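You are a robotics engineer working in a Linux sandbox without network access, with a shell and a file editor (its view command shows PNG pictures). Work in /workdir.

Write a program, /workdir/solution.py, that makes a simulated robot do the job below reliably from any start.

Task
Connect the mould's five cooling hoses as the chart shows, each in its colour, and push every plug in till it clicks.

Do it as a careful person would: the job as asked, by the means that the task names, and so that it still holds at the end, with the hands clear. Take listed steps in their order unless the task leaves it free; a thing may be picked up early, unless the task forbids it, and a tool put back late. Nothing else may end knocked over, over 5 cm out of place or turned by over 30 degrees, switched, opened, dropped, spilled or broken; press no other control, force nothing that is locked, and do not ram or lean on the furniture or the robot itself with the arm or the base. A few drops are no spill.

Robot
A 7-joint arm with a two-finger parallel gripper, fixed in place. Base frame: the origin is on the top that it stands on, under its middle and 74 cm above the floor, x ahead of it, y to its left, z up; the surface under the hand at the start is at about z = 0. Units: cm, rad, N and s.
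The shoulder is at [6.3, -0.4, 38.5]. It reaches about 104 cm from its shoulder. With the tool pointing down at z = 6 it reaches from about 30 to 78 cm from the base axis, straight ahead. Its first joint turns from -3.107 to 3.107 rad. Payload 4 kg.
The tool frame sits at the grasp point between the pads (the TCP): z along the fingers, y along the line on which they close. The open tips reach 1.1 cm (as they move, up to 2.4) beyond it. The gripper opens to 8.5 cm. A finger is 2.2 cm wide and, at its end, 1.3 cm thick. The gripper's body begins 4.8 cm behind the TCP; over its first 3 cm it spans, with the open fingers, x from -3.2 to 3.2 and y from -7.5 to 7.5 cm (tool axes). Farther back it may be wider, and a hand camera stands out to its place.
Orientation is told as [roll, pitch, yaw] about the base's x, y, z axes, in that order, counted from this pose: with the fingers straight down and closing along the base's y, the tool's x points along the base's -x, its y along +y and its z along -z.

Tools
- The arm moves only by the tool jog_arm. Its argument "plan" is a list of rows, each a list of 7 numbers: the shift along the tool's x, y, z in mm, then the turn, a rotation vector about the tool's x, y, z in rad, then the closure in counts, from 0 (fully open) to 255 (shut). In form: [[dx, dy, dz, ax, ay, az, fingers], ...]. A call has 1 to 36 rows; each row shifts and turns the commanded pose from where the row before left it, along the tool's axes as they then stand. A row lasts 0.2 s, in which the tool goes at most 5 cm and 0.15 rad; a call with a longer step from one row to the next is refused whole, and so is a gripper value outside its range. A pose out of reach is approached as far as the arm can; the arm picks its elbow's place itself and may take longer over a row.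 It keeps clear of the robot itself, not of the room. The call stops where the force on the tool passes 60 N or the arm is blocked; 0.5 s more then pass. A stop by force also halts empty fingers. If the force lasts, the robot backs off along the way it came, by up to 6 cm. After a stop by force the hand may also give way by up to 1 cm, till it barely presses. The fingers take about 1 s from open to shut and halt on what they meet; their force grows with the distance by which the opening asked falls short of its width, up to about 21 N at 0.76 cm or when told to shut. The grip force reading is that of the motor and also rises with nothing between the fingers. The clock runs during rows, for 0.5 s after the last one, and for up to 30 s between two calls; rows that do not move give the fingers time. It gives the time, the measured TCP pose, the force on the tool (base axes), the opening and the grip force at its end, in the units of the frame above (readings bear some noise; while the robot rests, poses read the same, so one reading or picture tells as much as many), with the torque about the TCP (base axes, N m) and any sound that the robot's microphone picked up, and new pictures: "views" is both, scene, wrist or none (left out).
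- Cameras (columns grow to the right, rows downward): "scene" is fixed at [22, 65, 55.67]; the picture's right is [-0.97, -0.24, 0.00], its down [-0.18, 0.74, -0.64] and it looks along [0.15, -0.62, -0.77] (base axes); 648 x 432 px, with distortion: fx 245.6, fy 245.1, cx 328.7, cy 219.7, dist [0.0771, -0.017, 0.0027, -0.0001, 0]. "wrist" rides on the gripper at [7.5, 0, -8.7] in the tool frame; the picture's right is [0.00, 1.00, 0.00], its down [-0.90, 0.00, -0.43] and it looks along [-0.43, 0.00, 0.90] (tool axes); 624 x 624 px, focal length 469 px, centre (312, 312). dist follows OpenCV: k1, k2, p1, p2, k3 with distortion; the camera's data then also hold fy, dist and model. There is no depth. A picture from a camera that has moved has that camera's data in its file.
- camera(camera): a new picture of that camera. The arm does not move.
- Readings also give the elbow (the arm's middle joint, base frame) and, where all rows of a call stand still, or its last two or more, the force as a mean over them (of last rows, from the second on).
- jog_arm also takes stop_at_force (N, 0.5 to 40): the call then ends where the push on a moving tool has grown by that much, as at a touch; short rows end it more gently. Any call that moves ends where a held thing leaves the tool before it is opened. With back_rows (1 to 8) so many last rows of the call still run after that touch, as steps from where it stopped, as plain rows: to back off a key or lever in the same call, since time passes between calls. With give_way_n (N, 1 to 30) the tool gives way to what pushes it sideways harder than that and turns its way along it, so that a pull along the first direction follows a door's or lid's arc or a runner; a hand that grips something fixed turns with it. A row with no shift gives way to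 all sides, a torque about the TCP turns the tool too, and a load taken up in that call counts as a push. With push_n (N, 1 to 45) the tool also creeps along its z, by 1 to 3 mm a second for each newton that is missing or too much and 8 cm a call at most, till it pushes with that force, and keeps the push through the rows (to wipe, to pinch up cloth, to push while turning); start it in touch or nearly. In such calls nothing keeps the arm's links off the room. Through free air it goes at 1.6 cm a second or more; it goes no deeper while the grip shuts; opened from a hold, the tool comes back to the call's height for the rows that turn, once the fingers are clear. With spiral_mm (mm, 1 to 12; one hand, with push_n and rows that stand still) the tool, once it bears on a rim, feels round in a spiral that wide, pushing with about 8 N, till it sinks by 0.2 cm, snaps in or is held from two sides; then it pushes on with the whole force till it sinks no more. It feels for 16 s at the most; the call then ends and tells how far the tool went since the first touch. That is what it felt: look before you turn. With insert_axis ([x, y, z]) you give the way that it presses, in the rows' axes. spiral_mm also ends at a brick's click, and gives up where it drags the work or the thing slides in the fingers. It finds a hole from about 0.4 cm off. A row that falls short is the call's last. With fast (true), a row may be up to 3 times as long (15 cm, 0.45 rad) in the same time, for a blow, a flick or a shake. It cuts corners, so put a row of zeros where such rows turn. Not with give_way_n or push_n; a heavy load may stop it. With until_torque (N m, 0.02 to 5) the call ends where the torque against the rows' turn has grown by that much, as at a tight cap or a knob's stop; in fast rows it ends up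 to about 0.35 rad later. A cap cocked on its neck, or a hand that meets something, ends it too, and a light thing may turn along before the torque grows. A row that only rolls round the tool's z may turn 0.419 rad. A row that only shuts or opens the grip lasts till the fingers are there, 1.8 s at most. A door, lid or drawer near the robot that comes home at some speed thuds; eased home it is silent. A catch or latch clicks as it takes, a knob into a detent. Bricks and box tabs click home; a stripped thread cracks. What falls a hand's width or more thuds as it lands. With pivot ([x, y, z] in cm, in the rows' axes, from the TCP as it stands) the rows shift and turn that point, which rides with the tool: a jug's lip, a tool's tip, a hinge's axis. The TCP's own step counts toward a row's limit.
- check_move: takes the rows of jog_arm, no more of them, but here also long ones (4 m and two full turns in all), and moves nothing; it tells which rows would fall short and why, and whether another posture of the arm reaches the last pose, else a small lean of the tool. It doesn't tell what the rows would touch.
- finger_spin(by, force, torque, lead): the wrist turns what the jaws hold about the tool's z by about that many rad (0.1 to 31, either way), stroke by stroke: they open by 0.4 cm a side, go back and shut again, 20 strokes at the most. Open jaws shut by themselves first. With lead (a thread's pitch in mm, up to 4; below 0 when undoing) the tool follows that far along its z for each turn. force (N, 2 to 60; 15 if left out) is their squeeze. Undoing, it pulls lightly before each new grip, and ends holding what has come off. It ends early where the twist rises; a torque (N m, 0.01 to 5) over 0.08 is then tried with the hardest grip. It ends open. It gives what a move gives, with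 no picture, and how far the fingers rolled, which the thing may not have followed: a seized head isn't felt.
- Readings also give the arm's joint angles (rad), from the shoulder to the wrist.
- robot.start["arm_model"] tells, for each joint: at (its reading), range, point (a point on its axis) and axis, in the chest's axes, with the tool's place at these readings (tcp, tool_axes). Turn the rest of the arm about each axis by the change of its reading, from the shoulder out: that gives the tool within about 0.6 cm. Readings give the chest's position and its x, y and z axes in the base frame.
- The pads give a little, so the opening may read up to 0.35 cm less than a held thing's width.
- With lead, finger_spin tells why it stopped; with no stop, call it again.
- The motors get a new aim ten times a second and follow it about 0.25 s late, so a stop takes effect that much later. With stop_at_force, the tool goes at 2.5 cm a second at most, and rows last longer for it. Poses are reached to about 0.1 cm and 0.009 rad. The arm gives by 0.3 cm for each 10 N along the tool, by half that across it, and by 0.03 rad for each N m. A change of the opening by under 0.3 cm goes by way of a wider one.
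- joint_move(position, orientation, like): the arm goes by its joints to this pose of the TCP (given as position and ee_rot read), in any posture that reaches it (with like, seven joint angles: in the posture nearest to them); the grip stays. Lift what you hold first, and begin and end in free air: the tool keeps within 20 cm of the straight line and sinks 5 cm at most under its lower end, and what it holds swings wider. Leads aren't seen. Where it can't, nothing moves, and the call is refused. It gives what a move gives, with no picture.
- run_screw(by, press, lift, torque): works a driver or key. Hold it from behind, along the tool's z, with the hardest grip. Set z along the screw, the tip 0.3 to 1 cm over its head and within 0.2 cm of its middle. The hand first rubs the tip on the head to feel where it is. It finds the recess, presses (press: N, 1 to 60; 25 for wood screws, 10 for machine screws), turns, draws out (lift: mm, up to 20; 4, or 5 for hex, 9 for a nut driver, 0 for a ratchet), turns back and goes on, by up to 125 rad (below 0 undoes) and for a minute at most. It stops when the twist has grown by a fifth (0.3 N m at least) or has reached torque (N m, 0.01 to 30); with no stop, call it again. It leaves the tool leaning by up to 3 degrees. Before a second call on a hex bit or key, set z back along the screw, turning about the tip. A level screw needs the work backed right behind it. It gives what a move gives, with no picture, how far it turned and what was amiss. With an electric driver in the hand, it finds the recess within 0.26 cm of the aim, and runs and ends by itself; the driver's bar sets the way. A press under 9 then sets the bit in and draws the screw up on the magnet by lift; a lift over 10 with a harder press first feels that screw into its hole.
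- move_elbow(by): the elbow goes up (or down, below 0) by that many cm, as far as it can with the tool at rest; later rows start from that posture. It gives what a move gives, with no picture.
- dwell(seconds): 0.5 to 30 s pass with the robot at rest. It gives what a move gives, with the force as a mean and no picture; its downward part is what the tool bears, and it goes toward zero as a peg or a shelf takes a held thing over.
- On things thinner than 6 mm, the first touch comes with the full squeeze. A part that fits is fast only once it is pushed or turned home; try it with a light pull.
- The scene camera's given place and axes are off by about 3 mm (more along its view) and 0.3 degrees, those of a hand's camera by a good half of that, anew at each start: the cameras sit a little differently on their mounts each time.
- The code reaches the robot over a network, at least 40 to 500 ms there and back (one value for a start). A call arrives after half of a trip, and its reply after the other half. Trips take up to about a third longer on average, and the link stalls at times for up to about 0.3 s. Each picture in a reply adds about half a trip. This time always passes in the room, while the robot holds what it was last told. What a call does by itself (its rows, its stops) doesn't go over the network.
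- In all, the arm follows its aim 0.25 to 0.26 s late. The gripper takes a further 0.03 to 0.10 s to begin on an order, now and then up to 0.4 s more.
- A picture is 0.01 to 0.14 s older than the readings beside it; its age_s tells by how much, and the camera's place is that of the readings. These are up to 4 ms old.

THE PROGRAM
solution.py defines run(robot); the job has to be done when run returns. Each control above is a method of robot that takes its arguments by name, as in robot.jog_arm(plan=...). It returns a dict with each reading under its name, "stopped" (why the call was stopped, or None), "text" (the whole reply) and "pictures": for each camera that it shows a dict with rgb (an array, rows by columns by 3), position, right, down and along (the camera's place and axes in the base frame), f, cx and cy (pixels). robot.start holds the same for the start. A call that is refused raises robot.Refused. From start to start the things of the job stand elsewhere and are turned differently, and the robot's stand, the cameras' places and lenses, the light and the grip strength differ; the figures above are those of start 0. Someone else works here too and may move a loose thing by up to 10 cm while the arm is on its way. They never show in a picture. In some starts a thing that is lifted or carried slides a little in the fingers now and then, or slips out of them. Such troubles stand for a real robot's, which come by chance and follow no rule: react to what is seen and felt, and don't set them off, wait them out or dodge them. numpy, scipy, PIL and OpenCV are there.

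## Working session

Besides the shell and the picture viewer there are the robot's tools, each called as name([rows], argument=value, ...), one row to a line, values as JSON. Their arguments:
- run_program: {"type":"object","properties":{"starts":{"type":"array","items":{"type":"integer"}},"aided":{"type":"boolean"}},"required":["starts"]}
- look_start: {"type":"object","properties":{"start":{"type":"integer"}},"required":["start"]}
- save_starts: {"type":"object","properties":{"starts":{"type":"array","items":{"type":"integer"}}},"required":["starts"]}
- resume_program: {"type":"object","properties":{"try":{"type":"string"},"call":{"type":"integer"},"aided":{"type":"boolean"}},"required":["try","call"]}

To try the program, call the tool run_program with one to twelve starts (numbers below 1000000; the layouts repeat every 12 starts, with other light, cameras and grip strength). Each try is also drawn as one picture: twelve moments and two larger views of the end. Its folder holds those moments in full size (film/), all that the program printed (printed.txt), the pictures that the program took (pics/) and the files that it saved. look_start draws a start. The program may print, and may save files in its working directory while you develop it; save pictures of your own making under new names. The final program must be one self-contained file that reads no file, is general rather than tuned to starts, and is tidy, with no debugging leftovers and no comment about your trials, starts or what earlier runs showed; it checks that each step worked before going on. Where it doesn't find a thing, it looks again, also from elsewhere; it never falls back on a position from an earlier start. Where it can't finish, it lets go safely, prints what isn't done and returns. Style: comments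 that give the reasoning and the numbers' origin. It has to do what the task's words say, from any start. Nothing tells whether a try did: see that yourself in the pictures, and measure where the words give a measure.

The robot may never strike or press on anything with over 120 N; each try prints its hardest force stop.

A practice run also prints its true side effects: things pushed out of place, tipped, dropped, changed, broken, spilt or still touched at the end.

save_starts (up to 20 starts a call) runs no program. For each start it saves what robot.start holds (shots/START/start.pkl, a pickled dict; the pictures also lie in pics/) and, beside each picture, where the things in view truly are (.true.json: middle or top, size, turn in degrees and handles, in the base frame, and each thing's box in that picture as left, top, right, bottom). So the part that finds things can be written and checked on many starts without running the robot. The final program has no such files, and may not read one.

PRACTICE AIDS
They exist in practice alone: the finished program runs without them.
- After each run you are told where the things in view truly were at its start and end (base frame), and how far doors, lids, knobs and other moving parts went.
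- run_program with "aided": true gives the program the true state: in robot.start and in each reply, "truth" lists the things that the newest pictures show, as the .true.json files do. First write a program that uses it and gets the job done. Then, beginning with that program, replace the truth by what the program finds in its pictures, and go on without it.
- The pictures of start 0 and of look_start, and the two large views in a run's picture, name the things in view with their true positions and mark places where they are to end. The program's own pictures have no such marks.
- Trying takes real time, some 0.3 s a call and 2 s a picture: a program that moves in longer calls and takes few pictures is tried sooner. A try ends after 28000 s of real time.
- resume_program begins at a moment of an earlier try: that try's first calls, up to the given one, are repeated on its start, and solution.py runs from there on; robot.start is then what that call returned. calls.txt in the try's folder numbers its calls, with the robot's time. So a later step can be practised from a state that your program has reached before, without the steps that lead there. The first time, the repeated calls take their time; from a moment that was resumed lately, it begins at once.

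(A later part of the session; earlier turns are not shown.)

```bash
cd /workdir; cat dev/p6*.py; cat dev/p8*.py
```

```text
# ---------------------------------------------------------------- the station

class Station:
    """The mould and the manifold, found and measured, and the hoses round them as last seen."""

    # Camera places and what they aim at, in the mould's frame: two from the front and two from
    # above. The hoses run along u, so it is this difference that tells their height.
    VIEWS = (((-26, 33, 44), (-20, 8, 6)), ((-27, 3, 55), (-22, 11, 4)),
             ((5, 3, 55), (2, 11, 4)), ((5, 33, 44), (0, 8, 6)))
    MORE_VIEWS = (((22, 16, 48), (14, 6, 4)), ((-10, -10, 54), (-8, -4, 6)), ((-36, 20, 56), (-34, 8, 4)))
    # The bores show dark, and so can be measured, from 15 to 35 degrees off their axis.
    SOCKET_VIEWS = (((0, 17, 38), (-3, 0, 10)), ((-14, 3, 41), (-12, 0, 9)), ((-21, 16, 36), (-22, 0, 8)),
                    ((12, 8, 40), (0, 0, 10)), ((-32, 10, 38), (-22, 0, 8)))
    # Where to look for the mould: a turn from the hand's first bearing, and a distance within reach.
    LOOKOUTS = ((0, 45), (-0.5, 55), (0.5, 55), (0, 70), (-1, 50), (1, 50), (-1.4, 45), (1.4, 45), (0, 30))

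    def __init__(self, arm):
        self.arm = arm
        self.mount = Mount(arm, arm.robot.start["pictures"]["wrist"])
        self.fixed = robot_room()
        self.blocks = Room()  # the big things among those, which hide what lies behind them
        self.origin, self.axes, self.yaw = np.zeros(3), np.eye(3), 0.0
        self.sockets, self.hoses = {}, []
        self.home = set()  # the sockets whose plugs have clicked in
        self.edge = 0.0  # the bench is known to reach this far to the front

    def world(self, uvz):
        return self.origin + np.asarray(uvz, float) @ self.axes.T

    def local(self, points):
        return (points - self.origin) @ self.axes

    def room(self, without=None, near=None):
        """The room with the hoses in it, but for one of them or its part near a point."""
        bodies = [np.zeros((0, 4))]
        for hose in self.hoses:
            body = hose.body()
            if hose is not without:
                bodies.append(body)
            elif near is not None:
                bodies.append(body[norm(body[:, :3] - near) > 8])
        room = Room(self.fixed.boxes, np.concatenate(bodies))
        for name in self.home:
            room.add(self.sockets[name] + 2 * UP, (0, 0, 1.3), radius=HEX_RADIUS)
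        return room

    def planner(self, opening, without=None, held=None, tether=None):
        return Planner(self.arm.kin, self.room(without), self.axes[:, 1], opening, held, tether)

    def picture(self, fingers_hide=True):
        picture = self.arm.robot.camera(camera="wrist")["pictures"]["wrist"]
        view = View(picture, self.mount, self.arm.opening if fingers_hide else None)
        view.hide_behind(self.blocks.boxes)
        return view

    def look(self, eye, target, rolls=None):
        """A picture from near eye, as a list; it is empty if the arm can't get there."""
        outward = unit(eye * [1, 1, 0])
        side = np.cross(UP, outward)
        # The place may be out of reach or too near the robot, so others round it will do, at a price.
        shifts = np.array([0 * UP, 7 * outward, -7 * outward, -14 * outward, 8 * unit(eye - target),
                           11 * side, -11 * side])
        rolls = np.arange(8) * math.pi / 4 if rolls is None else rolls
        shift, roll = np.repeat(shifts, len(rolls), 0), np.tile(rolls, len(shifts))
        p, R = self.mount.poses(eye + shift, target, heading(self.yaw + roll))
        planner = self.planner(WIDE)
        try:
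            self.arm.travel(lambda start: planner.route(start, p, R, 0.03 * norm(shift) ** 2))
        except NoWay:
            log('no way to look from', self.local(eye))
            return []
        # Wide open, the fingers leave most of the picture free. Only up here can they catch no hose.
        if self.arm.opening < WIDE - 0.5:
            self.arm.fingers(WIDE)
        return [self.picture()]

    def sweep(self, places):
        """Pictures from places in the mould's frame, beginning at the nearer end."""
        nearest = min(places, places[::-1], key=lambda order: norm(self.world(order[0][0]) - self.arm.p))
        return [view for eye, target in nearest for view in self.look(self.world(eye), self.world(target))]

    def lookouts(self):
        """The first picture, then others all round. The eye stays high above where the hand began."""
        yield View(self.arm.robot.start["pictures"]["wrist"], self.mount, WIDE)
        first = bearing(np.array(self.arm.robot.start["position"]))
        for turn, radius in self.LOOKOUTS:
            # The wall's place isn't known yet, so the arm mustn't go round behind its foot.
            self.fixed, self.blocks = robot_room(), Room()
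            self.fixed.add(-60 * heading(first), (30, 150, 150), first)
            with contextlib.suppress(Stuck):
                yield from self.look(45 * heading(first + turn / 3) + 66 * UP, radius * heading(first + turn))

    def find(self):
        """Look round till the pattern of the sockets shows and can be measured; give the pictures."""
        for view in self.lookouts():
            pose, score = sight_station(view)
            log('sighting %.2f' % score, np.array(pose))
            if score > 0.61:  # the mould's six sockets alone would fit either way round
                with contextlib.suppress(Stuck):
                    return self.measure(pose)
        raise Stuck("the mould wasn't found")

    def measure(self, mould):
        """From a rough pose of the mould, measure the sockets and the camera's mount; give the pictures."""
        manifold = (*(mould[:2] + MANIFOLD_U * heading(mould[2])[:2]), mould[2])
        self.furnish(mould, manifold)
        views = self.sweep(self.VIEWS)
        if not views:
            raise NoWay("the arm can't get to where it sees the sockets")
        mould, manifold = sight_block(views, MOULD, mould), sight_block(views, MANIFOLD, manifold)
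        for count, (eye, target) in enumerate(self.SOCKET_VIEWS, 1):
            # Different rolls tell the camera's mounting error from the blocks' places.
            views += self.look(self.world(eye), self.world(target), 2.1 * count + np.array([0, 0.7, -0.7]))
            if count >= 3:
                error, *poses, sockets, fitting = calibrate(views, mould, manifold)
                # Six sightings give four times the readings that a block's pose has unknowns.
                if all(sum(name in block for name in fitting) >= 6 for block in (MOULD, MANIFOLD)):
                    self.mount.error, self.sockets = error, sockets
                    self.furnish(*poses)
                    return views
        raise Stuck("the sockets couldn't be measured")

    def furnish(self, mould, manifold):
        """Put the blocks into the room. Their sizes are measured with the hand camera."""
        self.origin, self.yaw, self.axes = np.r_[mould[:2], 0], mould[2], spin(UP * mould[2])
        room = self.fixed = robot_room()
        room.add(self.world((0.7, 0, 4.15)), (11.7, 5.6, 4.15), self.yaw)
        room.add(np.r_[manifold[:2], 2.9], (5.6, 5.0, 2.9), manifold[2])
        self.blocks = Room(room.boxes[:1] + room.boxes[-2:])
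        for u in (-9.9, 11.3):
            room.add(self.world((u, 0, 4.2)), (1.1, 6.6, 4.2), self.yaw)  # the end plates
        room.add(self.world((-11.5, 0, 4.2)), (0.6, 3, 3), self.yaw)  # the locating ring
        room.add(self.world((-2.5, 5.9, 5.5)), (3.5, 0.4, 1.2), self.yaw)  # the latch
        room.add(np.r_[manifold[:2], 0.4], (7.5, 5.6, 0.4), manifold[2])  # the manifold's foot
        for at in {**block_sockets(MOULD, mould), **block_sockets(MANIFOLD, manifold)}.values():
            room.add(at - 2 * UP, (0.4, 0.4, 1.4), self.yaw, radius=0.6)
        # The chart, 42 cm wide and 27 high, stands loose somewhere behind the mould.
        room.add(self.world((15, -25, 14)), (30, 18, 15), self.yaw)
        room.add(self.world((0, -60, 50)), (150, 17, 60), self.yaw)  # the wall

    def undone(self):
        """The chart's lines that still lack a plug."""
        return [line for line in CHART if not self.home.issuperset(line[1:])]

    def due(self):
        """The hoses that may come next, each with its empty sockets: one that is begun comes first."""
        begun = [line for line in CHART if len(self.home.intersection(line)) == 1]
        stages = ([line for line in stage if self.home.isdisjoint(line)] for stage in STAGES)
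        return [(hose, [name for name in names if name not in self.home])
                for colour, *names in begun or next(filter(None, stages), []) for hose in self.hoses
                if hose.colour == colour and hose.seated < 2
                and self.home.intersection(names) == {hose.plugs[0].socket} - {None}]

    def survey(self, views=None, widely=False):
        """Trace all hoses: from more places if one is missing, from nearer if the next isn't plain."""
        views, before = views or self.sweep(self.VIEWS), self.hoses
        if not widely and len(views) > 2:
            self.read(views, before)
        if widely or len(views) <= 2 or len(self.hoses) < len(CHART):
            views += self.sweep(self.MORE_VIEWS)
            if len(views) < 2:
                raise NoWay("the arm can't get to where it sees the hoses")
            self.read(views, before)
        # From either side, a plug shows against the bench rather than against the dark mould.
        for ways in (((-1, 0.5, 1.2), (1, 0.5, 1.2)), ((0, 1, 1), (0, -0.2, 1))):
            hoses = [hose for hose, _ in self.due()]
            if not hoses or any(hose.plain for hose in hoses):
                break
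            hose = min(hoses, key=lambda hose: hose.price)
            spot = hose.line[min(len(hose.line) - 1, round(hose.shown * len(hose.line)) + 3)]
            for way in unit(ways) @ self.axes.T:
                views += self.look(spot + 34 * way, spot)
            self.read(views, before)

    def read(self, views, before):
        """Find the hoses in pictures, and check that no socket has lost its plug."""
        for name in sorted(self.home):
            if sum(find_bore(view, self.sockets[name], 0.3) is not None for view in views) >= 2:
                print(f"Socket {name} is empty again.")
                self.home.remove(name)
        for view in views:
            view.hide_behind(self.blocks.boxes)
            trail_maps(view)
        # The coloured lines that feed the manifold come from the wall, where no loose hose can lie.
        self.hoses = [hose for hose in find_hoses(views, self.blocks, self.sockets, self.home, before)
                      if hose.seated or self.local(hose.line)[:, 1].min() > -22]
        self.edge = max([self.edge] + [v for hose in self.hoses if hose.plain
                                       for _, v, z in self.local(hose.line) if abs(z) < 1])
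        log_hoses(self, views)

    def astray(self, hose):
        """Whether a hose's free part lies over or behind the blocks, whose fronts are at v = 5 to 6."""
        return self.local(hose.spine()[-6 * hose.seated:])[:, 1].min() < 3

    def covered(self, hose):
        """How far along a hose loose ones lie on it. Traced heights are good to about 0.3 cm,
        so a crossing that may be either way counts."""
        line, places = resample(hose.spine(), 0.3), []
        for other in self.hoses:
            if other is not hose and not other.seated and other.price < SURE + 0.1:
                points = resample(other.spine(), 0.3)
                apart, index = cKDTree(line[:, :2]).query(points[:, :2])
                places += list(0.3 * index[(apart < 0.4) & (points[:, 2] - line[index, 2] > -0.2)])
        return places

    def tidy(self, hose):
        """Whether a hose is plainly seen, stretched out, in front of the blocks and under no other."""
        return hose.plain and not (hose.curled or self.astray(hose) or self.covered(hose))


# ---------------------------------------------------------------- the work

class Job:
    """Carries out the chosen moves and checks each step of them."""

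    PATIENCE = 9  # moves in a row that seat no plug
    ON_SLEEVE = (1.25, 1.66)  # a held sleeve reads 1.4 to 1.55 cm; more is the hex or a plug gripped askew

    def __init__(self, robot):
        self.arm = Arm(robot)
        self.station = Station(self.arm)
        self.chooser = Chooser(self.station)
        self.taken = None  # for what is in the fingers: the Pose at which it was taken, and its Planner

    def work(self):
        """Look, choose and move, till the pictures of a last look leave no socket empty."""
        arm, station = self.arm, self.station
        arm.line(arm.p + 8 * UP, step=4)  # well above everything, before the joints are moved
        views = station.find()
        # The most plugs seated so far, the rounds since, and those in a row that failed or found no move.
        most = idle = troubles = vain = 0
        while idle < self.PATIENCE:
            move = None
            try:
                station.survey(views, widely=troubles > 1)
                if not station.undone():
                    return
                move = self.chooser.choose()
                (self.connect if isinstance(move, Connect) else self.shift)(move)
                troubles = vain = 0
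            except (Stuck, arm.robot.Refused) as trouble:
                troubles, vain = troubles + 1, 0 if move else vain + 1
                if vain >= 3:  # three looks in a row have shown nothing to try
                    raise
                if isinstance(trouble, Caught):
                    self.chooser.catches[move.hose.colour] += 1
                print(f"Looking again: {trouble}.")
                log('TROUBLE', trouble); log_scene(self)
                self.let_go()
            idle, most = (0 if len(station.home) > most else idle + 1), max(most, len(station.home))
            views = None
        raise Stuck("the work doesn't get on")

    def grip(self, p, R, slack, openings):
        """Come in along the fingers to within slack of a pose, shut them, and check what they hold."""
        arm = self.arm
        # A hose that is brushed pushes back with a few newtons; more is something hard.
        arm.line(p - 3 * R[:, 2], R, stop_at_force=12)
        if not arm.stopped:
            arm.line(p, R, step=0.35, rest=1, stop_at_force=8)
        if not arm.stopped and norm(p - arm.p) > 0.07:
            arm.nudge(p - arm.p, stop_at_force=8)
        log('  at grip', arm.R.T @ (arm.p - p), arm.stopped)
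        if norm(p - arm.p) > slack:
            raise Stuck("something is in the fingers' way")
        arm.fingers(0)
        log('  opening', arm.opening)
        if not openings[0] < arm.opening < openings[1]:
            raise Stuck("the fingers didn't close on what they were to take")

    def shift(self, move):
        """Take a hose and lay it down elsewhere."""
        arm = self.arm
        log('SHIFT', move.hose.colour)
        self.chooser.misses.append(("shift", move.hold.p))
        arm.fingers(READY)
        arm.travel(way_in(self.station.planner(READY), move.hold))
        self.grip(move.hold.p, move.hold.R, 1.2, (0.5, 1.9))  # the hose reads 0.65 cm, a hex 1.8
        way = self.chooser.way_over(move, arm.q)
        if not way:
            raise NoWay("there is no clear way for the hose")
        self.carry(move.hose, *way, by_feel=True)
        for pose in move.descent[1:]:
            log_scene(self)
            arm.draw(*pose)
        arm.line(move.drop.p, move.drop.R, step=1.0, stop_at_force=6)
        self.release()
        self.rise()

    def carry(self, hose, planner, lift, find, by_feel=False):
        """Lift what the fingers hold and take it along a Route; always by feel if it was caught before."""
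        arm = self.arm
        self.taken = (Pose(arm.p, arm.R, arm.q), planner)
        arm.draw(arm.p + lift)
        return arm.travel(find, by_feel or self.chooser.catches[hose.colour] > 0)

    def release(self):
        """Open a little, so as to catch nothing beside the fingers, and draw them back."""
        arm = self.arm
        self.taken = None
        arm.fingers(READY + 0.5)
        arm.line(arm.p - 7 * arm.R[:, 2])

    def connect(self, move):
        """Take a plug, carry it to its socket and seat it."""
        arm, station, hose, end, name = self.arm, self.station, move.hose, move.end, move.name
        log('CONNECT', hose.colour, end, name, 'price %.1f risk %.1f lean %.0f' % (move.price, move.risk, math.degrees(move.lean)))
        self.chooser.misses.append(("connect", hose.plugs[end].at(2.7)))
        held = self.take(move)
        carriage = Carriage(station, hose, end, name, held)
        start = carriage.start(arm.q)
        if not start:
            raise NoWay(f"there is no clear way to socket {name}")
        way = self.carry(hose, carriage.planner, start[0], carriage.route).index
        for posture in carriage.legs[way, 1:]:
            arm.read(arm.robot.dwell(seconds=2.0))  # the hanging hose swings to its side
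            arm.follow(np.linspace(arm.q, posture, 5))
        outward, fall = -unit(arm.R[:, 2] * [1, 1, 0]), carriage.falls[way]
        log('  side %.0f fall %.0f' % tuple(np.degrees(wrap(bearing(np.array([outward, fall])) - station.yaw))))
        self.seat(self.check_held(held), held, name)
        log_scene(self)
        station.home.add(name)
        self.chooser.misses.clear()
        self.chooser.catches[hose.colour] = min(1, self.chooser.catches[hose.colour])
        plug = seated(hose.colour, name, station.sockets)
        station.hoses.remove(hose)
        station.hoses.append(guessed([hose.plugs[0], plug]) if hose.seated else drooping(plug, fall))
        self.release()
        # The hose may lie on the hand, which therefore leaves level, and to the side away from it;
        # but always somewhat to the front, since the arches stand behind.
        aside = (outward * (fall @ outward) - fall) / max(0.3, norm(np.cross(fall, outward)))
        way, front = outward + 0.2 * UP + 0.9 * aside, station.axes[:, 1]
        self.withdraw(10, way + max(0.0, 0.4 - way @ front) * front)
        self.rise()
        log_scene(self)

    def rise(self):
        """Take the hand up from among the hoses, by feel. If it is held back it has one on it,
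        and goes down again to draw out to the front or to a side first."""
        arm, (along, front, _) = self.arm, self.station.axes.T
        for way in (front, front - 2 * along, front + 2 * along, None):
            low = arm.p
            self.withdraw(22, UP + 0.4 * front, stop_at_force=6)
            log('  leave', self.station.local(low), self.station.local(arm.p), bool(arm.stopped))
            if "force" not in (arm.stopped or ""):
                return
            log('HELD BACK'); log_scene(self)
            arm.line(low)
            if way is not None:
                self.withdraw(12, way, stop_at_force=12)
        raise Stuck("a hose lies on the hand")

    def withdraw(self, length, liked, **options):
        """Move the hand straight by a length, the clearest way near the liked one."""
        way = self.station.planner(self.arm.opening).way_out(self.arm.q, length, liked)
        if way:
            self.arm.line(self.arm.p + way[0], **options)

    def take(self, move):
        """Measure a plug from two places near it, grip it, and give its pose in the tool's frame."""
        arm, station, (p, R, q), plug = self.arm, self.station, move.hold, move.hose.plugs[move.end]
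        roll, back = (grid.ravel() for grid in np.meshgrid([0.45, -0.45, 0.28, -0.28], [9.0, 14.0]))
        rolled = spin(roll[:, None] * plug.axis)
        aside = plug.back + rolled @ (p - plug.back) - back[:, None] * (rolled @ R[:, 2])
        planner, views = station.planner(READY), []
        arm.fingers(READY)
        with contextlib.suppress(NoWay):  # one picture will do, if less well
            arm.travel(lambda start: planner.route(start, aside, rolled @ R, 0.1 * back - 3 * np.abs(roll), q))
            views.append(station.picture())
        arm.travel(way_in(planner, move.hold))
        views.append(station.picture())
        seen = fit_plug(views, plug, FINE)
        log_plug(self, 'close', seen, plug, views)
        # From afar a plug is placed to within 1 cm. One that is much farther off has been moved.
        if seen.score < 0.4 or seen.apart(plug) > 1.8:
            raise Stuck("the plug isn't where it was")
        # Measured from so near, the plug's place needs less to spare than when the hold was chosen.
        ps, Rs, price, _ = plug_holds(station.room(move.hose, plug.at(2.7)), seen, [move.lean], grace=0.12)
        if not len(ps) or norm(turn_between(R, Rs)).min() > 0.5:
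            raise Stuck("the plug lies too tight")
        best = (price + 8 * norm(turn_between(R, Rs))).argmin()
        self.grip(ps[best], Rs[best], 0.6, self.ON_SLEEVE)
        return centred(seen.in_tool(arm.p, arm.R))

    def check_held(self, held):
        """The held plug as it sits now: it may have slid."""
        arm = self.arm
        view = self.station.picture(fingers_hide=False)
        seen = fit_held(view, held.moved(arm.p, arm.R), arm.R)
        log_plug(self, 'held', seen, held.moved(arm.p, arm.R), [view])
        if arm.opening < 1.1 or seen.score < 0.3:
            raise Stuck("the plug has slipped out of the fingers")
        seen = seen.in_tool(arm.p, arm.R)
        # Farther off, the pads would bear on the sleeve's taper or with their edge, and let it pivot.
        if norm(seen.at(2.2) - held.at(2.2)) > 0.65:
            raise Stuck("the plug has slid in the fingers")
        return seen

    def tip(self, held, name):
        """Where the held plug's tip is, counted from a socket's mouth."""
        return self.arm.p + self.arm.R @ held.at(PLUG_LENGTH) - self.station.sockets[name]

    def push(self, length, force):
        """Straight down, in rows of 1 mm so as to stop gently. Tells whether the catch was heard."""
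        arm = self.arm
        arm.line(arm.p - length * UP, step=0.1, stop_at_force=force)
        log('  push', force, self.station.local(arm.p), arm.heard, bool(arm.stopped))
        return "snap" in arm.heard

    def enter(self, seen, proper, name, R):
        """Poke lightly till the tip sinks into the socket. Tells whether it has clicked already."""
        arm, held, inward = self.arm, centred(seen), unit(R[:, 2] * [1, 1, 0])
        arm.line(self.station.sockets[name] + 1.5 * UP - R @ held.at(PLUG_LENGTH), R, step=1.5)
        # The picture and the grip tell the tip's place about equally well, and least well along
        # the fingers. Each poke goes where the bore most likely is, given those that missed.
        spots = np.stack(np.meshgrid(*[np.linspace(-0.8, 0.8, 33)] * 2), -1).reshape(-1, 2)
        odds = (1 + norm(spots / [0.3, 0.15]) ** 2) ** -2
        middle = R @ (held.at(PLUG_LENGTH) - (seen.at(PLUG_LENGTH) + proper.at(PLUG_LENGTH)) / 2)
        spots = middle * [1, 1, 0] + spots @ np.array([inward, np.cross(UP, inward)])

        def tip():
            return self.tip(held, name)

        def drawn_in(at):  # the socket's lead-in takes a tip that is 0.2 cm off
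            return ramp(norm((spots - at[..., None, :])[..., :2]), 0.26, 0.14)

        catchment = drawn_in(spots)
        for _ in range(14):  # so many pokes cover the socket's face
            aim = spots[(catchment @ odds).argmax()] + 0.4 * UP
            if tip()[2] < 0.2:
                arm.line(arm.p + (0.4 - tip()[2]) * UP, R, step=0.6)
            arm.line(arm.p + aim - tip(), R, step=0.6)
            arm.nudge((aim - tip()) * [1, 1, 0])
            clicked = self.push(1.5, 9)
            log('  poke', tip())
            if clicked or tip()[2] < -0.45:  # deeper than the lead-in and the tip's error together
                return clicked
            odds *= 1 - 0.95 * drawn_in(tip())
        raise Stuck(f"the plug didn't find socket {name}")

    def seat(self, seen, proper, name):
        """Push the held plug into its socket till it clicks, and try it.

        seen is the plug as the last picture shows it in the fingers, proper as they took it."""
        arm, held, inward = self.arm, centred(seen), bearing(self.arm.R[None, :, 2])
        clicked = self.enter(seen, proper, name, stood_up(held, inward)[0])
        # The catch takes at 13 to 17 N. More is no use once the fingers have slid down the plug.
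        clicked = clicked or self.push(2.4, 20)
        clicked = clicked or (self.tip(held, name)[2] > -DEPTH - 0.8 and self.push(2.4, 32))
        if not clicked:
            # It jams if it sits askew in the fingers. The socket holds it upright while they take it anew.
            depth, R = min(-self.tip(held, name)[2], 1.0), stood_up(proper, inward)[0]
            arm.fingers(READY)
            p = self.station.sockets[name] - depth * UP - R @ proper.at(PLUG_LENGTH)
            arm.line(p, R, step=0.3, rest=1, stop_at_force=8)
            arm.fingers(0)
            log('  regrip', arm.opening)
            gripped = self.ON_SLEEVE[0] < arm.opening < self.ON_SLEEVE[1]
            if not (gripped and (self.push(2.4, 20) or self.push(2.4, 32))):
                raise Stuck(f"the plug didn't click in socket {name}")
        # A locked plug holds the hand back; a loose one comes out with under 2 N.
        # The first 1.5 cm may go into easing the push.
        arm.line(arm.p + 3 * UP, step=0.1, stop_at_force=5)
        log('  pull', self.tip(held, name), arm.heard, arm.stopped)
        if not arm.stopped or arm.opening < 1.1:
            raise Stuck(f"the plug isn't locked in socket {name}")
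        # The click may come 0.2 cm before the hex is down, and that last bit goes as stiffly as the catch.
        self.push(1.5, 25)

    def let_go(self):
        """Lay what is held back where it was taken, open the fingers and take the hand away."""
        arm = self.arm
        if self.taken and arm.opening > 0.4:
            (p, R, q), planner = self.taken
            with contextlib.suppress(Stuck):
                if any(norm(arm.p - at) < 5 for at in self.station.sockets.values()):
                    arm.line(arm.p + 3 * UP, step=0.3, stop_at_force=8)  # out of the socket first
                    if arm.stopped:
                        raise Stuck("the plug is held fast")
                if norm(arm.p - p) > 10:
                    arm.travel(lambda start: planner.route(start, p[None] + 8 * UP, R[None], near=q))
                arm.line(p + 0.3 * UP, R, step=1.0, stop_at_force=6)
        self.taken = None
        if arm.closure == 255:
            arm.fingers(READY + 0.5)
        if arm.p[2] < ARCH_TOP:
            self.withdraw(8, -arm.R[:, 2], stop_at_force=15)
        if arm.p[2] < ARCH_TOP:
            with contextlib.suppress(Stuck):
                self.rise()


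def run(robot):
    job = Job(robot)
    try:
        job.work()
    except (Stuck, robot.Refused) as trouble:
        print(f"Giving up: {trouble}.")
        log('GIVING UP', trouble)
        job.let_go()
    for colour, one, other in job.station.undone():
        print(f"Not done: the {colour} hose from {one} to {other}.")
    log('END', sorted(job.station.home), 'cpu %.0f' % time.process_time())
```

```bash
cd /workdir; cat dev/p4*.py; cat dev/t8.py; cat /tmp/h.py; cat /tmp/d.py; cat /tmp/g.py; cat dev/rp.py
```

```text
# ---------------------------------------------------------------- plugs in pictures

class Plug:
    """A plug's colour, the point where the hose enters it, and its axis towards the tip."""

    def __init__(self, colour, back, axis, score=0.0, socket=None):
        self.colour, self.back, self.axis = colour, np.asarray(back, float), unit(axis)
        self.score, self.socket = score, socket

    def moved(self, p, R):
        return Plug(self.colour, p + R @ self.back, R @ self.axis, self.score, self.socket)

    def in_tool(self, p, R):
        return self.moved(-R.T @ p, R.T)

    def at(self, s):
        return self.back + np.multiply.outer(s, self.axis)

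    def apart(self, other):
        ends = np.array([0.0, PLUG_LENGTH])
        return norm(self.at(ends) - other.at(ends)).max()


def outline():
    """Points on the edges of a plug as a camera sees it. Each row holds the place (along the
    plug, sideways, towards the camera), the outward normal (along, sideways) and a weight."""
    def flank(s, radius, weight=1.0):
        return [(s, side * radius, 0, 0, side, weight) for side in (-1, 1)]

    def ring(s, radius, angles, out, weight):
        return [(s, radius * math.sin(a), radius * math.cos(a), out, 0, weight) for a in angles]

    sleeve = [row for s in (0.9, 1.5, 2.1, 2.7) for row in flank(s, SLEEVE_RADIUS)]
    sleeve += flank(0.3, 0.65) + flank(-0.4, HOSE_RADIUS)
    sleeve += ring(SLEEVE_END, SLEEVE_RADIUS, (-0.7, -0.3, 0.3, 0.7), 1, 1.5)
    sleeve += ring(0.0, 0.58, (-1.1, -0.5, 0.5, 1.1), -1, 1.0)
    brass = flank(3.7, HEX_RADIUS, 0.5) + flank(4.5, NIPPLE_RADIUS) + flank(5.0, NIPPLE_RADIUS)
    brass += ring(SLEEVE_END, SLEEVE_RADIUS, (-0.7, 0.7), -1, 0.5)
    brass += ring(PLUG_LENGTH, 0.3, (-0.5, 0.5), 1, 2.0)
    return np.array(sleeve + brass), len(sleeve)


OUTLINE, SLEEVE_ROWS = outline()


def plug_scores(views, colour, back, axis, reach, sharp=0.0):
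    """How well plug poses fit the pictures, from 0 to 1.

    Colours are compared reach cm inside and outside the outline. Highlights and reflections
    blur those, so a share of the score (sharp) can go to any step in the raw picture."""
    s, side, near, out_s, out_side, weight = OUTLINE.T
    total, count = 0.0, 0.0
    for view in views:
        ray = unit(back + 2.7 * axis - view.eye)
        sideways = unit(np.cross(axis, ray))
        # A tip that points at the camera shows its far rim in outline.
        lift = near * np.where(s == PLUG_LENGTH, np.sign(dot(ray, axis))[:, None], 1)
        frame = np.stack([axis, sideways, np.cross(axis, sideways)], 1)
        points = back[:, None] + np.stack([s + 0 * lift, side + 0 * lift, lift], -1) @ frame
        uv = view.project(points)
        normal = view.project(points + 0.1 * np.c_[out_s, out_side, 0 * s] @ frame) - uv
        length = norm(normal)[..., None] + 1e-6
        step = normal / length * np.maximum(1.2, 10 * reach * length)
        both = np.stack([uv - step, uv + step])
        inside, outside = np.concatenate([lookup(view.maps[colour], both[:, :, :SLEEVE_ROWS]),
                                          lookup(view.maps["brass"], both[:, :, SLEEVE_ROWS:])], -1)
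        fit = inside - outside
        if sharp:
            inside, outside = lookup(view.rgb, np.stack([uv - normal / length, uv + normal / length]))
            contrast = norm(inside - outside) / (norm(inside + outside) + 0.15)
            fit = (1 - sharp) * fit + sharp * 1.5 * contrast / (contrast + 0.15)
        seen = weight * view.shows(points, uv) / weight.sum()
        total, count = total + (seen * fit).sum(1), count + seen.sum(1)
    return total / np.maximum(count, min(2, len(views)))


def climb(score, x, spread, rounds, rng):
    """Random search for the best score near x, narrowing as the best samples gather."""
    scatter = np.diag(spread)
    for _ in range(rounds):
        tries = x + rng.standard_normal((100, len(x))) @ scatter
        best = tries[np.argsort(-score(tries))[:14]]
        steps, x = best - x, best.mean(0)
        scatter = np.linalg.cholesky(0.7 * steps.T @ steps / 14 + 0.3 * scatter.T @ scatter).T
    return x


def fit_plug(views, plug, stages):
    """Refine a plug's pose. A stage is (reach, sharp) for plug_scores and a search radius."""
    rng = np.random.default_rng(0)
    views = [view for view in views if view.shows(plug.at(np.array([0.0, 2.7, 5.0]))).any()] or views
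    for reach, sharp, radius in stages:
        middle, axis, turns = plug.at(2.7), plug.axis, np.array(square_to(plug.axis))

        def pose(x):
            tilted = unit(axis + x[:, 3:] @ turns)
            return middle + x[:, :3] - 2.7 * tilted, tilted

        def score(x):
            back, tilted = pose(x)
            sunk = np.maximum(0, 0.7 - back[:, 2] - tilted[:, 2] * np.array([[0.75], [HEX_END]])).max(0)
            return plug_scores(views, plug.colour, back, tilted, reach, sharp) - 0.5 * sunk

        back, axis = pose(climb(score, np.zeros(5), radius * np.array([1, 1, 1, 0.4, 0.4]), 6, rng)[None])
        plug = Plug(plug.colour, back[0], axis[0])
    plug.score = plug_scores(views, plug.colour, plug.back[None], plug.axis[None], 0.25)[0]
    return plug


# Stages for fit_plug: each searches about as far as the one before may have left the plug off.
ROUGH = ((0.35, 0.0, 0.5), (0.15, 0.0, 0.2))
FINE = ((0.4, 0.0, 0.6), (0.15, 0.0, 0.2), (0.1, 0.6, 0.07))


def fit_held(view, plug, R):
    """Refine the pose of a plug between the pads, which leave it only their own plane.

    One picture tells its distance by its length, but its tilt only faintly, so it is taken
    to have stayed as it was unless the picture says otherwise."""
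    rng, flat = np.random.default_rng(0), R[:, 1]
    frame = np.array([plug.axis, np.cross(flat, plug.axis), flat])

    def pose(x):
        axis = unit(plug.axis + x[:, 3:] @ frame[1:])
        return plug.at(2.2) + x[:, :3] @ frame - 2.2 * axis, axis

    def score(x, reach, sharp):
        # The pads let it slide along itself more easily than across, and hardly tilt.
        unlikely = np.log1p((x / [0.4, 0.12, 0.12, 0.015, 0.03]) ** 2).sum(1)
        return plug_scores([view], plug.colour, *pose(x), reach, sharp) - 0.012 * unlikely

    slides = np.arange(-2.0, 2.1, 0.1)[:, None] * np.eye(5)[0]
    x = slides[score(slides, 0.3, 0.0).argmax()]
    for reach, sharp, radius in ((0.25, 0.0, 0.3), (0.12, 0.5, 0.2), (0.1, 0.75, 0.1)):
        x = climb(lambda y: score(y, reach, sharp), x, radius * np.array([0.6, 1, 0.3, 0.3, 0.1]), 9, rng)
    back, axis = pose(x[None])
    return Plug(plug.colour, back[0], axis[0], plug_scores([view], plug.colour, back, axis, 0.25)[0])


def sphere(count):
    """Directions spread evenly on a spiral."""
    z = 1 - (2 * np.arange(count) + 1) / count
    return heading(2.39996 * np.arange(count)) * np.sqrt(1 - z * z)[:, None] + z[:, None] * UP


def share(views, name, points):
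    """The part of the pictures showing these points in which they are of that colour."""
    seen = np.array([view.shows(points) for view in views])
    return (seen * [view.at(name, points) for view in views]).sum(0) / np.maximum(seen.sum(0), 2)


def plug_guesses(views, sockets):
    """Rough plug poses, the best first: brass that the pictures agree on, a sleeve behind it."""
    spots = [np.zeros((0, 3))]
    for view in views:
        blobs = view.maps["fitting"]
        peaks = np.argwhere((blobs > 0.45) & (blobs == cv2.dilate(blobs, np.ones((9, 9)))))[:150, ::-1]
        if len(peaks):
            along = view.on_level(peaks[:, None], np.arange(0.75, 25, 0.3)[:, None])
            spots.append(along[np.arange(len(peaks)), share(views, "fitting", along).argmax(1)])
    spots = np.concatenate(spots)
    # The sockets are brass too.
    spots = spots[norm((spots[:, None] - (sockets - UP)) * [1, 1, 0.8]).min(-1) > 1.5]
    if not len(spots):
        return []
    agreed, kept = share(views, "fitting", spots), []
    for i in np.argsort(-agreed):
        if agreed[i] > 0.3 and (not kept or norm(spots[kept] - spots[i]).min() > 0.7):
            kept.append(i)
    spots, axes, guesses = spots[kept[:120]], sphere(200), []
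    behind = spots[:, None, None] - axes[:, None] * np.array([[1.8], [3.0]])
    for colour in COLOURS if kept else ():
        sleeve = (share(views, colour, behind) * (behind[..., 2] > 0.1)).mean(-1)
        spot, way = np.nonzero((sleeve > 0.45) & (sleeve >= np.sort(sleeve, 1)[:, -6, None]))
        if len(spot):
            spot, way, s = np.tile(spot, 3), np.tile(way, 3), np.repeat([3.5, 4.1, 4.7], len(spot))
            back = spots[spot] - s[:, None] * axes[way]
            scores = plug_scores(views, colour, back, axes[way], 0.45)
            best = [max(np.flatnonzero(spot == i), key=scores.__getitem__) for i in set(spot)]
            guesses += [Plug(colour, back[i], axes[way[i]], scores[i]) for i in best if scores[i] > 0.22]
    return sorted(guesses, key=lambda guess: -guess.score)


# ---------------------------------------------------------------- hoses in pictures

STRIDE = 1.5  # of a traced hose
SURE = 0.42  # a hose that is plain in the pictures comes to a price of 0.1 to 0.3, a lost one to over 0.5


def trail_maps(view):
    """For each colour, the price of a hose's centre line at each pixel: 0 on the middle of a
    thin stripe of it, 1 on plain ground, between on wide fields and under other hoses."""
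    masks = {c: cv2.morphologyEx((view.maps[c] > 0.5).astype(np.uint8), cv2.MORPH_CLOSE, np.ones((3, 3)))
             for c in COLOURS}
    anything = cv2.dilate(np.maximum.reduce([*masks.values(), view.maps["fitting"] > 0.3]), np.ones((3, 3)))
    for colour, mask in masks.items():
        inside = cv2.distanceTransform(mask, cv2.DIST_L2, 5)
        outside = cv2.distanceTransform(1 - mask, cv2.DIST_L2, 5)
        widest = cv2.dilate(inside, np.ones((13, 13)))
        price = np.where(mask, 0.4 * (1 - inside / np.maximum(widest, 1)), np.minimum(0.4 + outside / 8, 1))
        price = np.where(mask & (widest > 12), 0.35, np.where(anything, np.minimum(price, 0.6), price))
        view.maps[colour + " trail"] = cv2.GaussianBlur(price.astype(np.float32), (0, 0), 1.0)


def trail_price(views, colour, points):
    """The mean price, over the pictures that show them, of points as a hose's centre line."""
    total, count = 0.0, 0.0
    for view in views:
        uv = view.project(points)
        seen = view.shows(points, uv)
        total, count = total + seen * lookup(view.maps[colour + " trail"], uv), count + seen
    # What fewer than two pictures show is neither ruled out nor confirmed.
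    missing = np.maximum(0, 2.2 - count)
    return (total + 0.7 * missing) / (count + missing)


def rank_in_cell(keys):
    """For each row, how many earlier rows round to the same whole numbers."""
    cells = np.round(keys).astype(np.int64) @ (997 ** np.arange(keys.shape[1]))
    order = np.argsort(cells, kind="stable")
    rank = np.empty(len(cells), int)
    rank[order] = np.arange(len(cells)) - np.searchsorted(cells[order], cells[order])
    return rank


def trace(views, plug, room, goal=None):
    """Follow the hose from a plug for its whole length, keeping the best ways at each stride.

    goal is the far plug, if known. Gives the ways, each running two strides on into the
    far plug, and their mean prices."""
    rng = np.random.default_rng(0)
    ways, heads, bends, prices = plug.back[None, None], -plug.axis[None], np.zeros((1, 3)), np.zeros(1)
    strides = round(HOSE_LENGTH[plug.colour] / STRIDE)
    stride = HOSE_LENGTH[plug.colour] / strides
    for left in range(strides - 1, -3, -1):
        parent = np.repeat(np.arange(len(ways)), max(8, 2400 // len(ways)))
        # A springy hose changes its bend but slowly.
        change = rng.standard_normal((len(parent), 3)) * rng.choice([0.08, 0.25], (len(parent), 1))
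        head = unit(heads[parent] + 0.7 * bends[parent] + change)
        bend, point = head - heads[parent], ways[parent, -1] + head * stride
        price = prices[parent] + trail_price(views, plug.colour, point)
        price += 0.6 * dot(bend, bend) + 1.4 * norm(bend - 0.7 * bends[parent]) ** 2
        price += 2 * np.maximum(0, 0.3 - np.minimum(point[:, 2], room.distance(point) + 0.5))
        price += 0.2 * np.maximum(0, point[:, 2] - 14 - 0.4 * HOSE_LENGTH[plug.colour])  # no arch is higher
        ahead = np.maximum(0, norm(point - goal.back) - stride * abs(left) - 1.5) if goal else 0.0
        # No place may hold many ways, so that both branches at a crossing live on.
        keep = np.argsort(price + ahead)
        keep = keep[rank_in_cell(np.c_[point / 0.3, head / 0.25][keep]) == 0]
        keep = keep[rank_in_cell(point[keep] / 1.5) < 20][:300]
        ways = np.concatenate([ways[parent[keep]], point[keep, None]], 1)
        heads, bends, prices = head[keep], bend[keep], price[keep]
    return ways, prices / (strides + 2)


class Hose:
    """A hose as the pictures show it: its centre line, a Plug at either end (a seated one
    first), a price that tells how poorly they show it, and the share of it that they bear out."""

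    def __init__(self, line, plugs, price, shown=1.0):
        self.line, self.plugs, self.price, self.shown = line, plugs, price, shown
        self.colour, self.seated = plugs[0].colour, sum(plug.socket is not None for plug in plugs)
        self.plain = price < SURE and min(plug.score for plug in plugs) > 0.45
        self.curled = norm(line[-1] - line[0]) < 0.55 * HOSE_LENGTH[self.colour] and not self.seated

    def moved(self, p, R):
        return Hose(self.line @ R.T + p, [plug.moved(p, R) for plug in self.plugs], self.price)

    def spine(self):
        """Points about a stride apart from sleeve to sleeve, as many for all hoses of a colour."""
        line = resample(np.r_[[self.plugs[0].at(2.2)], self.line, [self.plugs[1].at(2.2)]], 0.1)
        return line[np.linspace(0, len(line) - 1, round(HOSE_LENGTH[self.colour] / STRIDE) + 4).astype(int)]

    def tangents(self):
        return unit(np.gradient(self.spine(), axis=0))

    def body(self):
        """Balls (x, y, z, radius) that fill the hose and its plugs."""
        s = np.array([0.6, 1.3, 2.0, 2.7, 3.5, 4.3, 5.0])
        line = resample(self.line, 0.5)
        return np.concatenate([np.c_[line, np.full(len(line), HOSE_RADIUS)]] + [
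            np.c_[plug.at(s), np.where(s < HEX_END, 0.8, NIPPLE_RADIUS)] for plug in self.plugs])


def seated(colour, name, sockets):
    """The plug that is home in a socket: its hex rests on the mouth."""
    return Plug(colour, sockets[name] + HEX_END * UP, -UP, 0.85, name)


def curve(plugs, bulge):
    """A hose that leaves both plugs in line with them, as a Bezier curve; bulge sets its length."""
    t = np.linspace(0, 1, 25)[:, None]
    a, b, c, d = plugs[0].back, plugs[0].at(-bulge), plugs[1].at(-bulge), plugs[1].back
    return (1 - t) ** 3 * a + 3 * t * (1 - t) * ((1 - t) * b + t * c) + t ** 3 * d


def guessed(plugs):
    """The hose between two plugs as it would run by itself."""
    length = HOSE_LENGTH[plugs[0].colour]
    lines = [curve(plugs, bulge) for bulge in np.linspace(0.1, 0.8, 22) * length]
    return Hose(min(lines, key=lambda line: abs(norm(np.diff(line, axis=0)).sum() - length)), plugs, 0.5)


def drooping(plug, way):
    """The hose from a seated plug as it would come to rest towards a level direction."""
    span, dip = TAIL[plug.colour]
    back = plug.back * [1, 1, 0] + span * way + (0.8 + 5 * math.sin(dip)) * UP
    return guessed([plug, Plug(plug.colour, back, way * math.cos(dip) - UP * math.sin(dip))])


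def loose_plugs(views, sockets):
    """The plugs that are in no socket, the plainest first. Guesses at the same spot are fitted once."""
    tried, plugs = [], []
    for guess in plug_guesses(views, sockets):
        again = any(p.colour == guess.colour and p.apart(guess) < 1.5 for p in tried)
        taken = any(p.score > 0.7 and norm(p.at(3.8) - guess.at(3.8)) < 1.2 for p in tried)
        if len(tried) < 22 and not (again or taken):
            tried.append(fit_plug(views, guess, ROUGH))
    for plug in sorted(tried, key=lambda p: -p.score):
        if plug.score > 0.4 and all(norm(plug.at(3.8) - other.at(3.8)) > 1.1 for other in plugs):
            plugs.append(plug)
    return plugs


def far_plug(views, colour, ways, prices):
    """The plug that best ends one of the traced ways; its score is 0 where none is seen."""
    # The strides don't measure the length exactly, so it may sit a little either way.
    way, shift = np.repeat(np.arange(len(ways)), 5), np.tile([-1.6, -0.8, 0, 0.8, 1.6], len(ways))
    axis = unit(ways[way, -1] - ways[way, -3])
    back = ways[way, -3] + shift[:, None] * axis
    best = (plug_scores(views, colour, back, axis, 0.45) - 4 * prices[way]).argmax()
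    far = fit_plug(views, Plug(colour, back[best], axis[best]), ROUGH)
    return far if far.score > 0.3 else Plug(colour, ways[way[best], -3], axis[best])


def doubt(plugs):
    """What poorly seen plugs add to a hose's price; a plain one scores about 0.85."""
    return 0.2 * sum(0.85 - plug.score for plug in plugs)


def hose_options(views, room, plug, ends, known):
    """The hose from a plug to each of the ends that it may have; known if there is but one."""
    ways, prices = trace(views, plug, room, ends[0] if known else None)
    if not known:
        far = far_plug(views, plug.colour, ways, prices)
        ends = ends + [far] * all(far.apart(end) > 2 for end in ends)
    for end in ends:
        miss = np.maximum(0, norm(ways[:, -3] - end.back) - 1.2)
        miss += norm(unit(ways[:, -1] - ways[:, -3]) - end.axis)
        best = (prices + 0.05 * miss).argmin()
        if miss[best] < 4:
            line = np.r_[ways[best, :-3], [end.back]]
            price = prices[best] + 0.05 * miss[best] + doubt([plug, end])
            shown = np.cumsum(0.45 - trail_price(views, plug.colour, line)).argmax() / (len(line) - 1)
            yield Hose(line[::-1], [end, plug], price) if end.socket else Hose(line, [plug, end], price, shown)


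def seen_again(views, hose):
    """A hose of the last look, priced by the new pictures; a fresh trace is to be preferred."""
    plugs = [plug if plug.socket else fit_plug(views, plug, ROUGH[1:]) for plug in hose.plugs]
    price = trail_price(views, hose.colour, hose.line).mean() + doubt(plugs) + 0.12
    return Hose(hose.line, plugs, min(price, 0.48) if hose.seated == 2 else price)


def find_hoses(views, room, sockets, home, before):
    """All hoses that the pictures show; home names the sockets that have their plugs."""
    def gain(choice):
        """The worth of a set of hoses: no two may share a plug, or much of their way."""
        total = sum(0.6 + 0.3 * hose.seated - hose.price for hose in choice)
        for one, other in itertools.combinations(choice, 2):
            if any(norm(a.at(2.7) - b.at(2.7)) < 1.1 for a in one.plugs for b in other.plugs):
                return -1.0
            total -= 0.4 * np.mean(cKDTree(resample(one.line, 0.3)).query(other.line)[0] < 0.5)
        return total

    def names(plugs):
        return {plug.socket for plug in plugs if plug.socket}

    plugs, hoses = loose_plugs(views, np.array(list(sockets.values()))), []
    for colour in COLOURS:
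        lines = [[seated(colour, name, sockets) for name in line[1:] if name in home]
                 for line in CHART if line[0] == colour]
        ends = [line[0] for line in lines if len(line) == 1]
        wanted = sum(2 - len(line) for line in lines)
        ends += [plug for plug in plugs if plug.colour == colour][:wanted + bool(wanted)]
        options = [seen_again(views, hose) for hose in before if hose.colour == colour
                   and (hose.plain or hose.seated == 2) and names(hose.plugs) in map(names, lines)]
        for line in lines:
            if len(line) == 2:
                options += [guessed(line), *hose_options(views, room, line[0], line[1:], True),
                            *hose_options(views, room, line[1], line[:1], True)]
        for plug in ends:
            partners = [end for end in ends if end is not plug and not (end.socket and plug.socket)]
            options += hose_options(views, room, plug, partners, False)
        choices = (choice for size in range(len(lines) + 1) for choice in itertools.combinations(options, size))
        # No more hoses can lie loose than the chart has lines not yet begun.
        possible = [choice for choice in choices if sum(not hose.seated for hose in choice) <= lines.count([])]
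        hoses += max(possible, key=gain)
    return hoses
exec(open('/workdir/dev/fake.py').read())
import sys
Station.picture = lambda s, **k: None
fit_plug = lambda v, p, st: Plug(p.colour, p.back, p.axis, .9)
Job.check_held = lambda s, h: h
Job.seat = lambda s, h, p, n: None
log_plug = lambda *a: None
_log = log; V = '-v' in sys.argv; args = [a for a in sys.argv[1:] if a != '-v']
log = lambda *a: None if str(a[0]).startswith(('  at', '  open') + (() if V else ('  prove',))) else _log(*a, '|') if V else print(*a, end=' | ')
cases = [tuple(map(int, a.split(','))) for a in args]
for run, n, k in cases:
    job = job_at(run, n, k); st = job.station; print(run, n, k, ''.join(sorted(st.home)), end=' : '); t = time.process_time()
    try:
        move = job.chooser.choose(); t1 = time.process_time() - t; (job.connect if isinstance(move, Connect) else job.shift)(move)
        print('ok %.1fs' % t1, job.arm.robot.n, 'calls')
    except Stuck as e:
        tb = traceback.extract_tb(e.__traceback__); print('FAIL', e, [(f.name, f.lineno) for f in tb][1:], '%.1fs' % (time.process_time() - t))
exec(open('/workdir/dev/fake.py').read())
import sys
def rel(st):
    out = []; L = [h for h in st.hoses if not h.seated and h.price < SURE + .1]
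    nm = lambda h: h.colour[::3][:1].replace('b', 'k' if h.colour == 'black' else 'b') + '%.0f' % st.local(h.spine())[:, 1].mean()
    for i, a in enumerate(L):
        for b in L[i + 1:]:
            A, B = resample(a.spine(), .3), resample(b.spine(), .3); d, j = cKDTree(A[:, :2]).query(B[:, :2]); k = np.flatnonzero(d < .4)
            for g in np.split(k, np.flatnonzero(np.diff(k) > 8) + 1) if len(k) else ():
                dz = (B[g, 2] - A[j[g], 2]).mean(); t, u = (b, a) if dz > 0 else (a, b)
                out.append('%s/%s@%.0f(%.1f)' % (nm(t), nm(u), st.local(B[g])[:, 0].mean(), abs(dz)))
    return ' '.join(out)
run = int(sys.argv[1])
for d in sorted(glob.glob('/workdir/runs/%03d_start*' % run), key=lambda d: int(d.split('start')[1]) % 12):
    n = int(d.split('start')[1]); k = 0; last = ''
    print('L%d' % (n % 12), rel(job_at(run, n, 1).station), end='  ==> ')
    for l in open(d + '/log.txt'):
        if l.startswith('survey '): k = int(l.split()[1])
        if l.startswith('  shift'): last = l
        if l.startswith('SHIFT') and 'haul' in last:
            st = job_at(run, n, k).station; print('[%s haul %s: %s]' % (''.join(sorted(st.home)), l.split()[1], rel(st) if k > 1 else '='), end=' ')
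    print()
exec(open('/workdir/dev/fake.py').read())
import sys
log = lambda *a: None
for run in map(int, sys.argv[1:]):
  for d in sorted(glob.glob('/workdir/runs/%03d_start*' % run)):
    n = int(d.split('start')[1]); k = 0; ks = []; last = ''
    for l in open(d + '/log.txt'):
        if l.startswith('survey '): k = int(l.split()[1])
        if l.startswith('  shift'): last = l
        if l.startswith('SHIFT') and 'haul' not in last: ks.append((k, last))
    for k, l in ks:
        job = job_at(run, n, k); st = job.station; was = np.array(l.split('[')[1].split(']')[0].split(), float)
        try: move = job.chooser.choose()
        except Stuck as e: print(run, n, k, 'STUCK', e); continue
        if isinstance(move, Connect): print(run, n, k, 'CONNECT', move.hose.colour, 'risk %.1f' % move.risk, end=' | '); continue
        try: job.shift(move); ok = ''
        except Stuck as e: ok = 'FAIL %s' % e
        print(n, k, move.hose.colour, '%.0f' % norm(st.local(move.hold.p) - was), ok, end=' | ', flush=True)
import sys; sys.argv = sys.argv[:1]
exec(open('/workdir/dev/rp.py').read())
job, views = rebuild(45, 127, [221,224,227,230], 'B3D5'); st = job.station
overlay(job, views[:3], size=480, cols=3)
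print('edge', st.edge, [(h.colour, np.unique(np.round(st.covered(h), 0))) for h in st.hoses])
for h in st.hoses:
    if not h.seated: print(h.colour, st.local(h.spine()[::5]).round(0)[:, :2].tolist())
move = job.chooser.choose(); print(type(move).__name__, move.hose.colour, st.local(move.hold.p))
way = job.chooser.way_over(move, move.hold.q); print('lift', way[1] @ st.axes)
# rp.py run start first_ids survey_ids home : rebuild a survey and the choice from a try's pictures (no log needed)
exec(open('/workdir/dev/fake.py').read())
import sys
def rebuild(run, n, ids, home, first=None):
    d = run_dir(run, n); s = dict(start_dict(n))
    files = sorted(glob.glob(d + '/pics/*wrist.png'), key=lambda f: int(os.path.basename(f).split('_')[0]))
    num = dict(zip([0] + [int(l.split()[0]) for l in open(d + '/calls.txt') if 'camera' in l], files))
    rb = Fake(s, s['joint angles']); job = Job(rb); st = job.station
    V = lambda i: View(loadpic(num[i]), st.mount, 8.5)
    early = first or list(num)[1:8]
    pose = max((sight_station(V(i)) for i in [0] + early[:3]), key=lambda x: x[1])[0]
    man = (*(pose[:2] + MANIFOLD_U * heading(pose[2])[:2]), pose[2]); st.furnish(pose, man)
    views = [V(i) for i in early]
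    for v in views: v.hide_behind(st.blocks.boxes)
    error, *poses, sockets, fitting = calibrate(views, sight_block(views, MOULD, pose), sight_block(views, MANIFOLD, man))
    st.mount.error, st.sockets = error, sockets; st.furnish(*poses)
    st.read(views, []); st.home = set(home); views = [V(i) for i in ids]
    st.read(views, [])
    pic = loadpic(num[ids[-1]]); ax = np.column_stack([pic['right'], pic['down'], pic['along']]); R = Rotation.from_matrix(ax @ st.mount.axes.T).as_matrix()
    q = st.arm.kin.postures((pic['position'] - R @ st.mount.place)[None], R[None])[0]
    if len(q): rb.q = q[st.arm.kin.strain(q).argmin()]; job.arm.read(rb.reply())
    return job, views
def overlay(job, views, name='a.png', size=480, cols=4):
    ims = []
    for v in views:
        im = (np.clip(v.rgb, 0, 1) * 255).astype(np.uint8).copy()
        for i, h in enumerate(job.station.hoses):
            col = [(0, 255, 0), (255, 255, 0), (255, 0, 255), (0, 255, 255), (255, 255, 255)][i % 5]
            cv2.polylines(im, [np.int32(v.project(h.line) * 8)], False, col, 1, cv2.LINE_AA, 3)
        ims.append(cv2.resize(im, (size, size), interpolation=cv2.INTER_AREA))
    save(name, ims, cols)
DEBUG['t'] = 0
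if len(sys.argv) > 3:
    job, views = rebuild(int(sys.argv[1]), int(sys.argv[2]), [int(x) for x in sys.argv[3].split(',')], sys.argv[4] if len(sys.argv) > 4 else '')
    overlay(job, views); st = job.station
    print('edge', st.edge, [(h.colour, np.round(st.covered(h), 0)) for h in st.hoses])
    move = job.chooser.choose(); print(type(move).__name__, move.hose.colour, st.local(move.hold.p))
```

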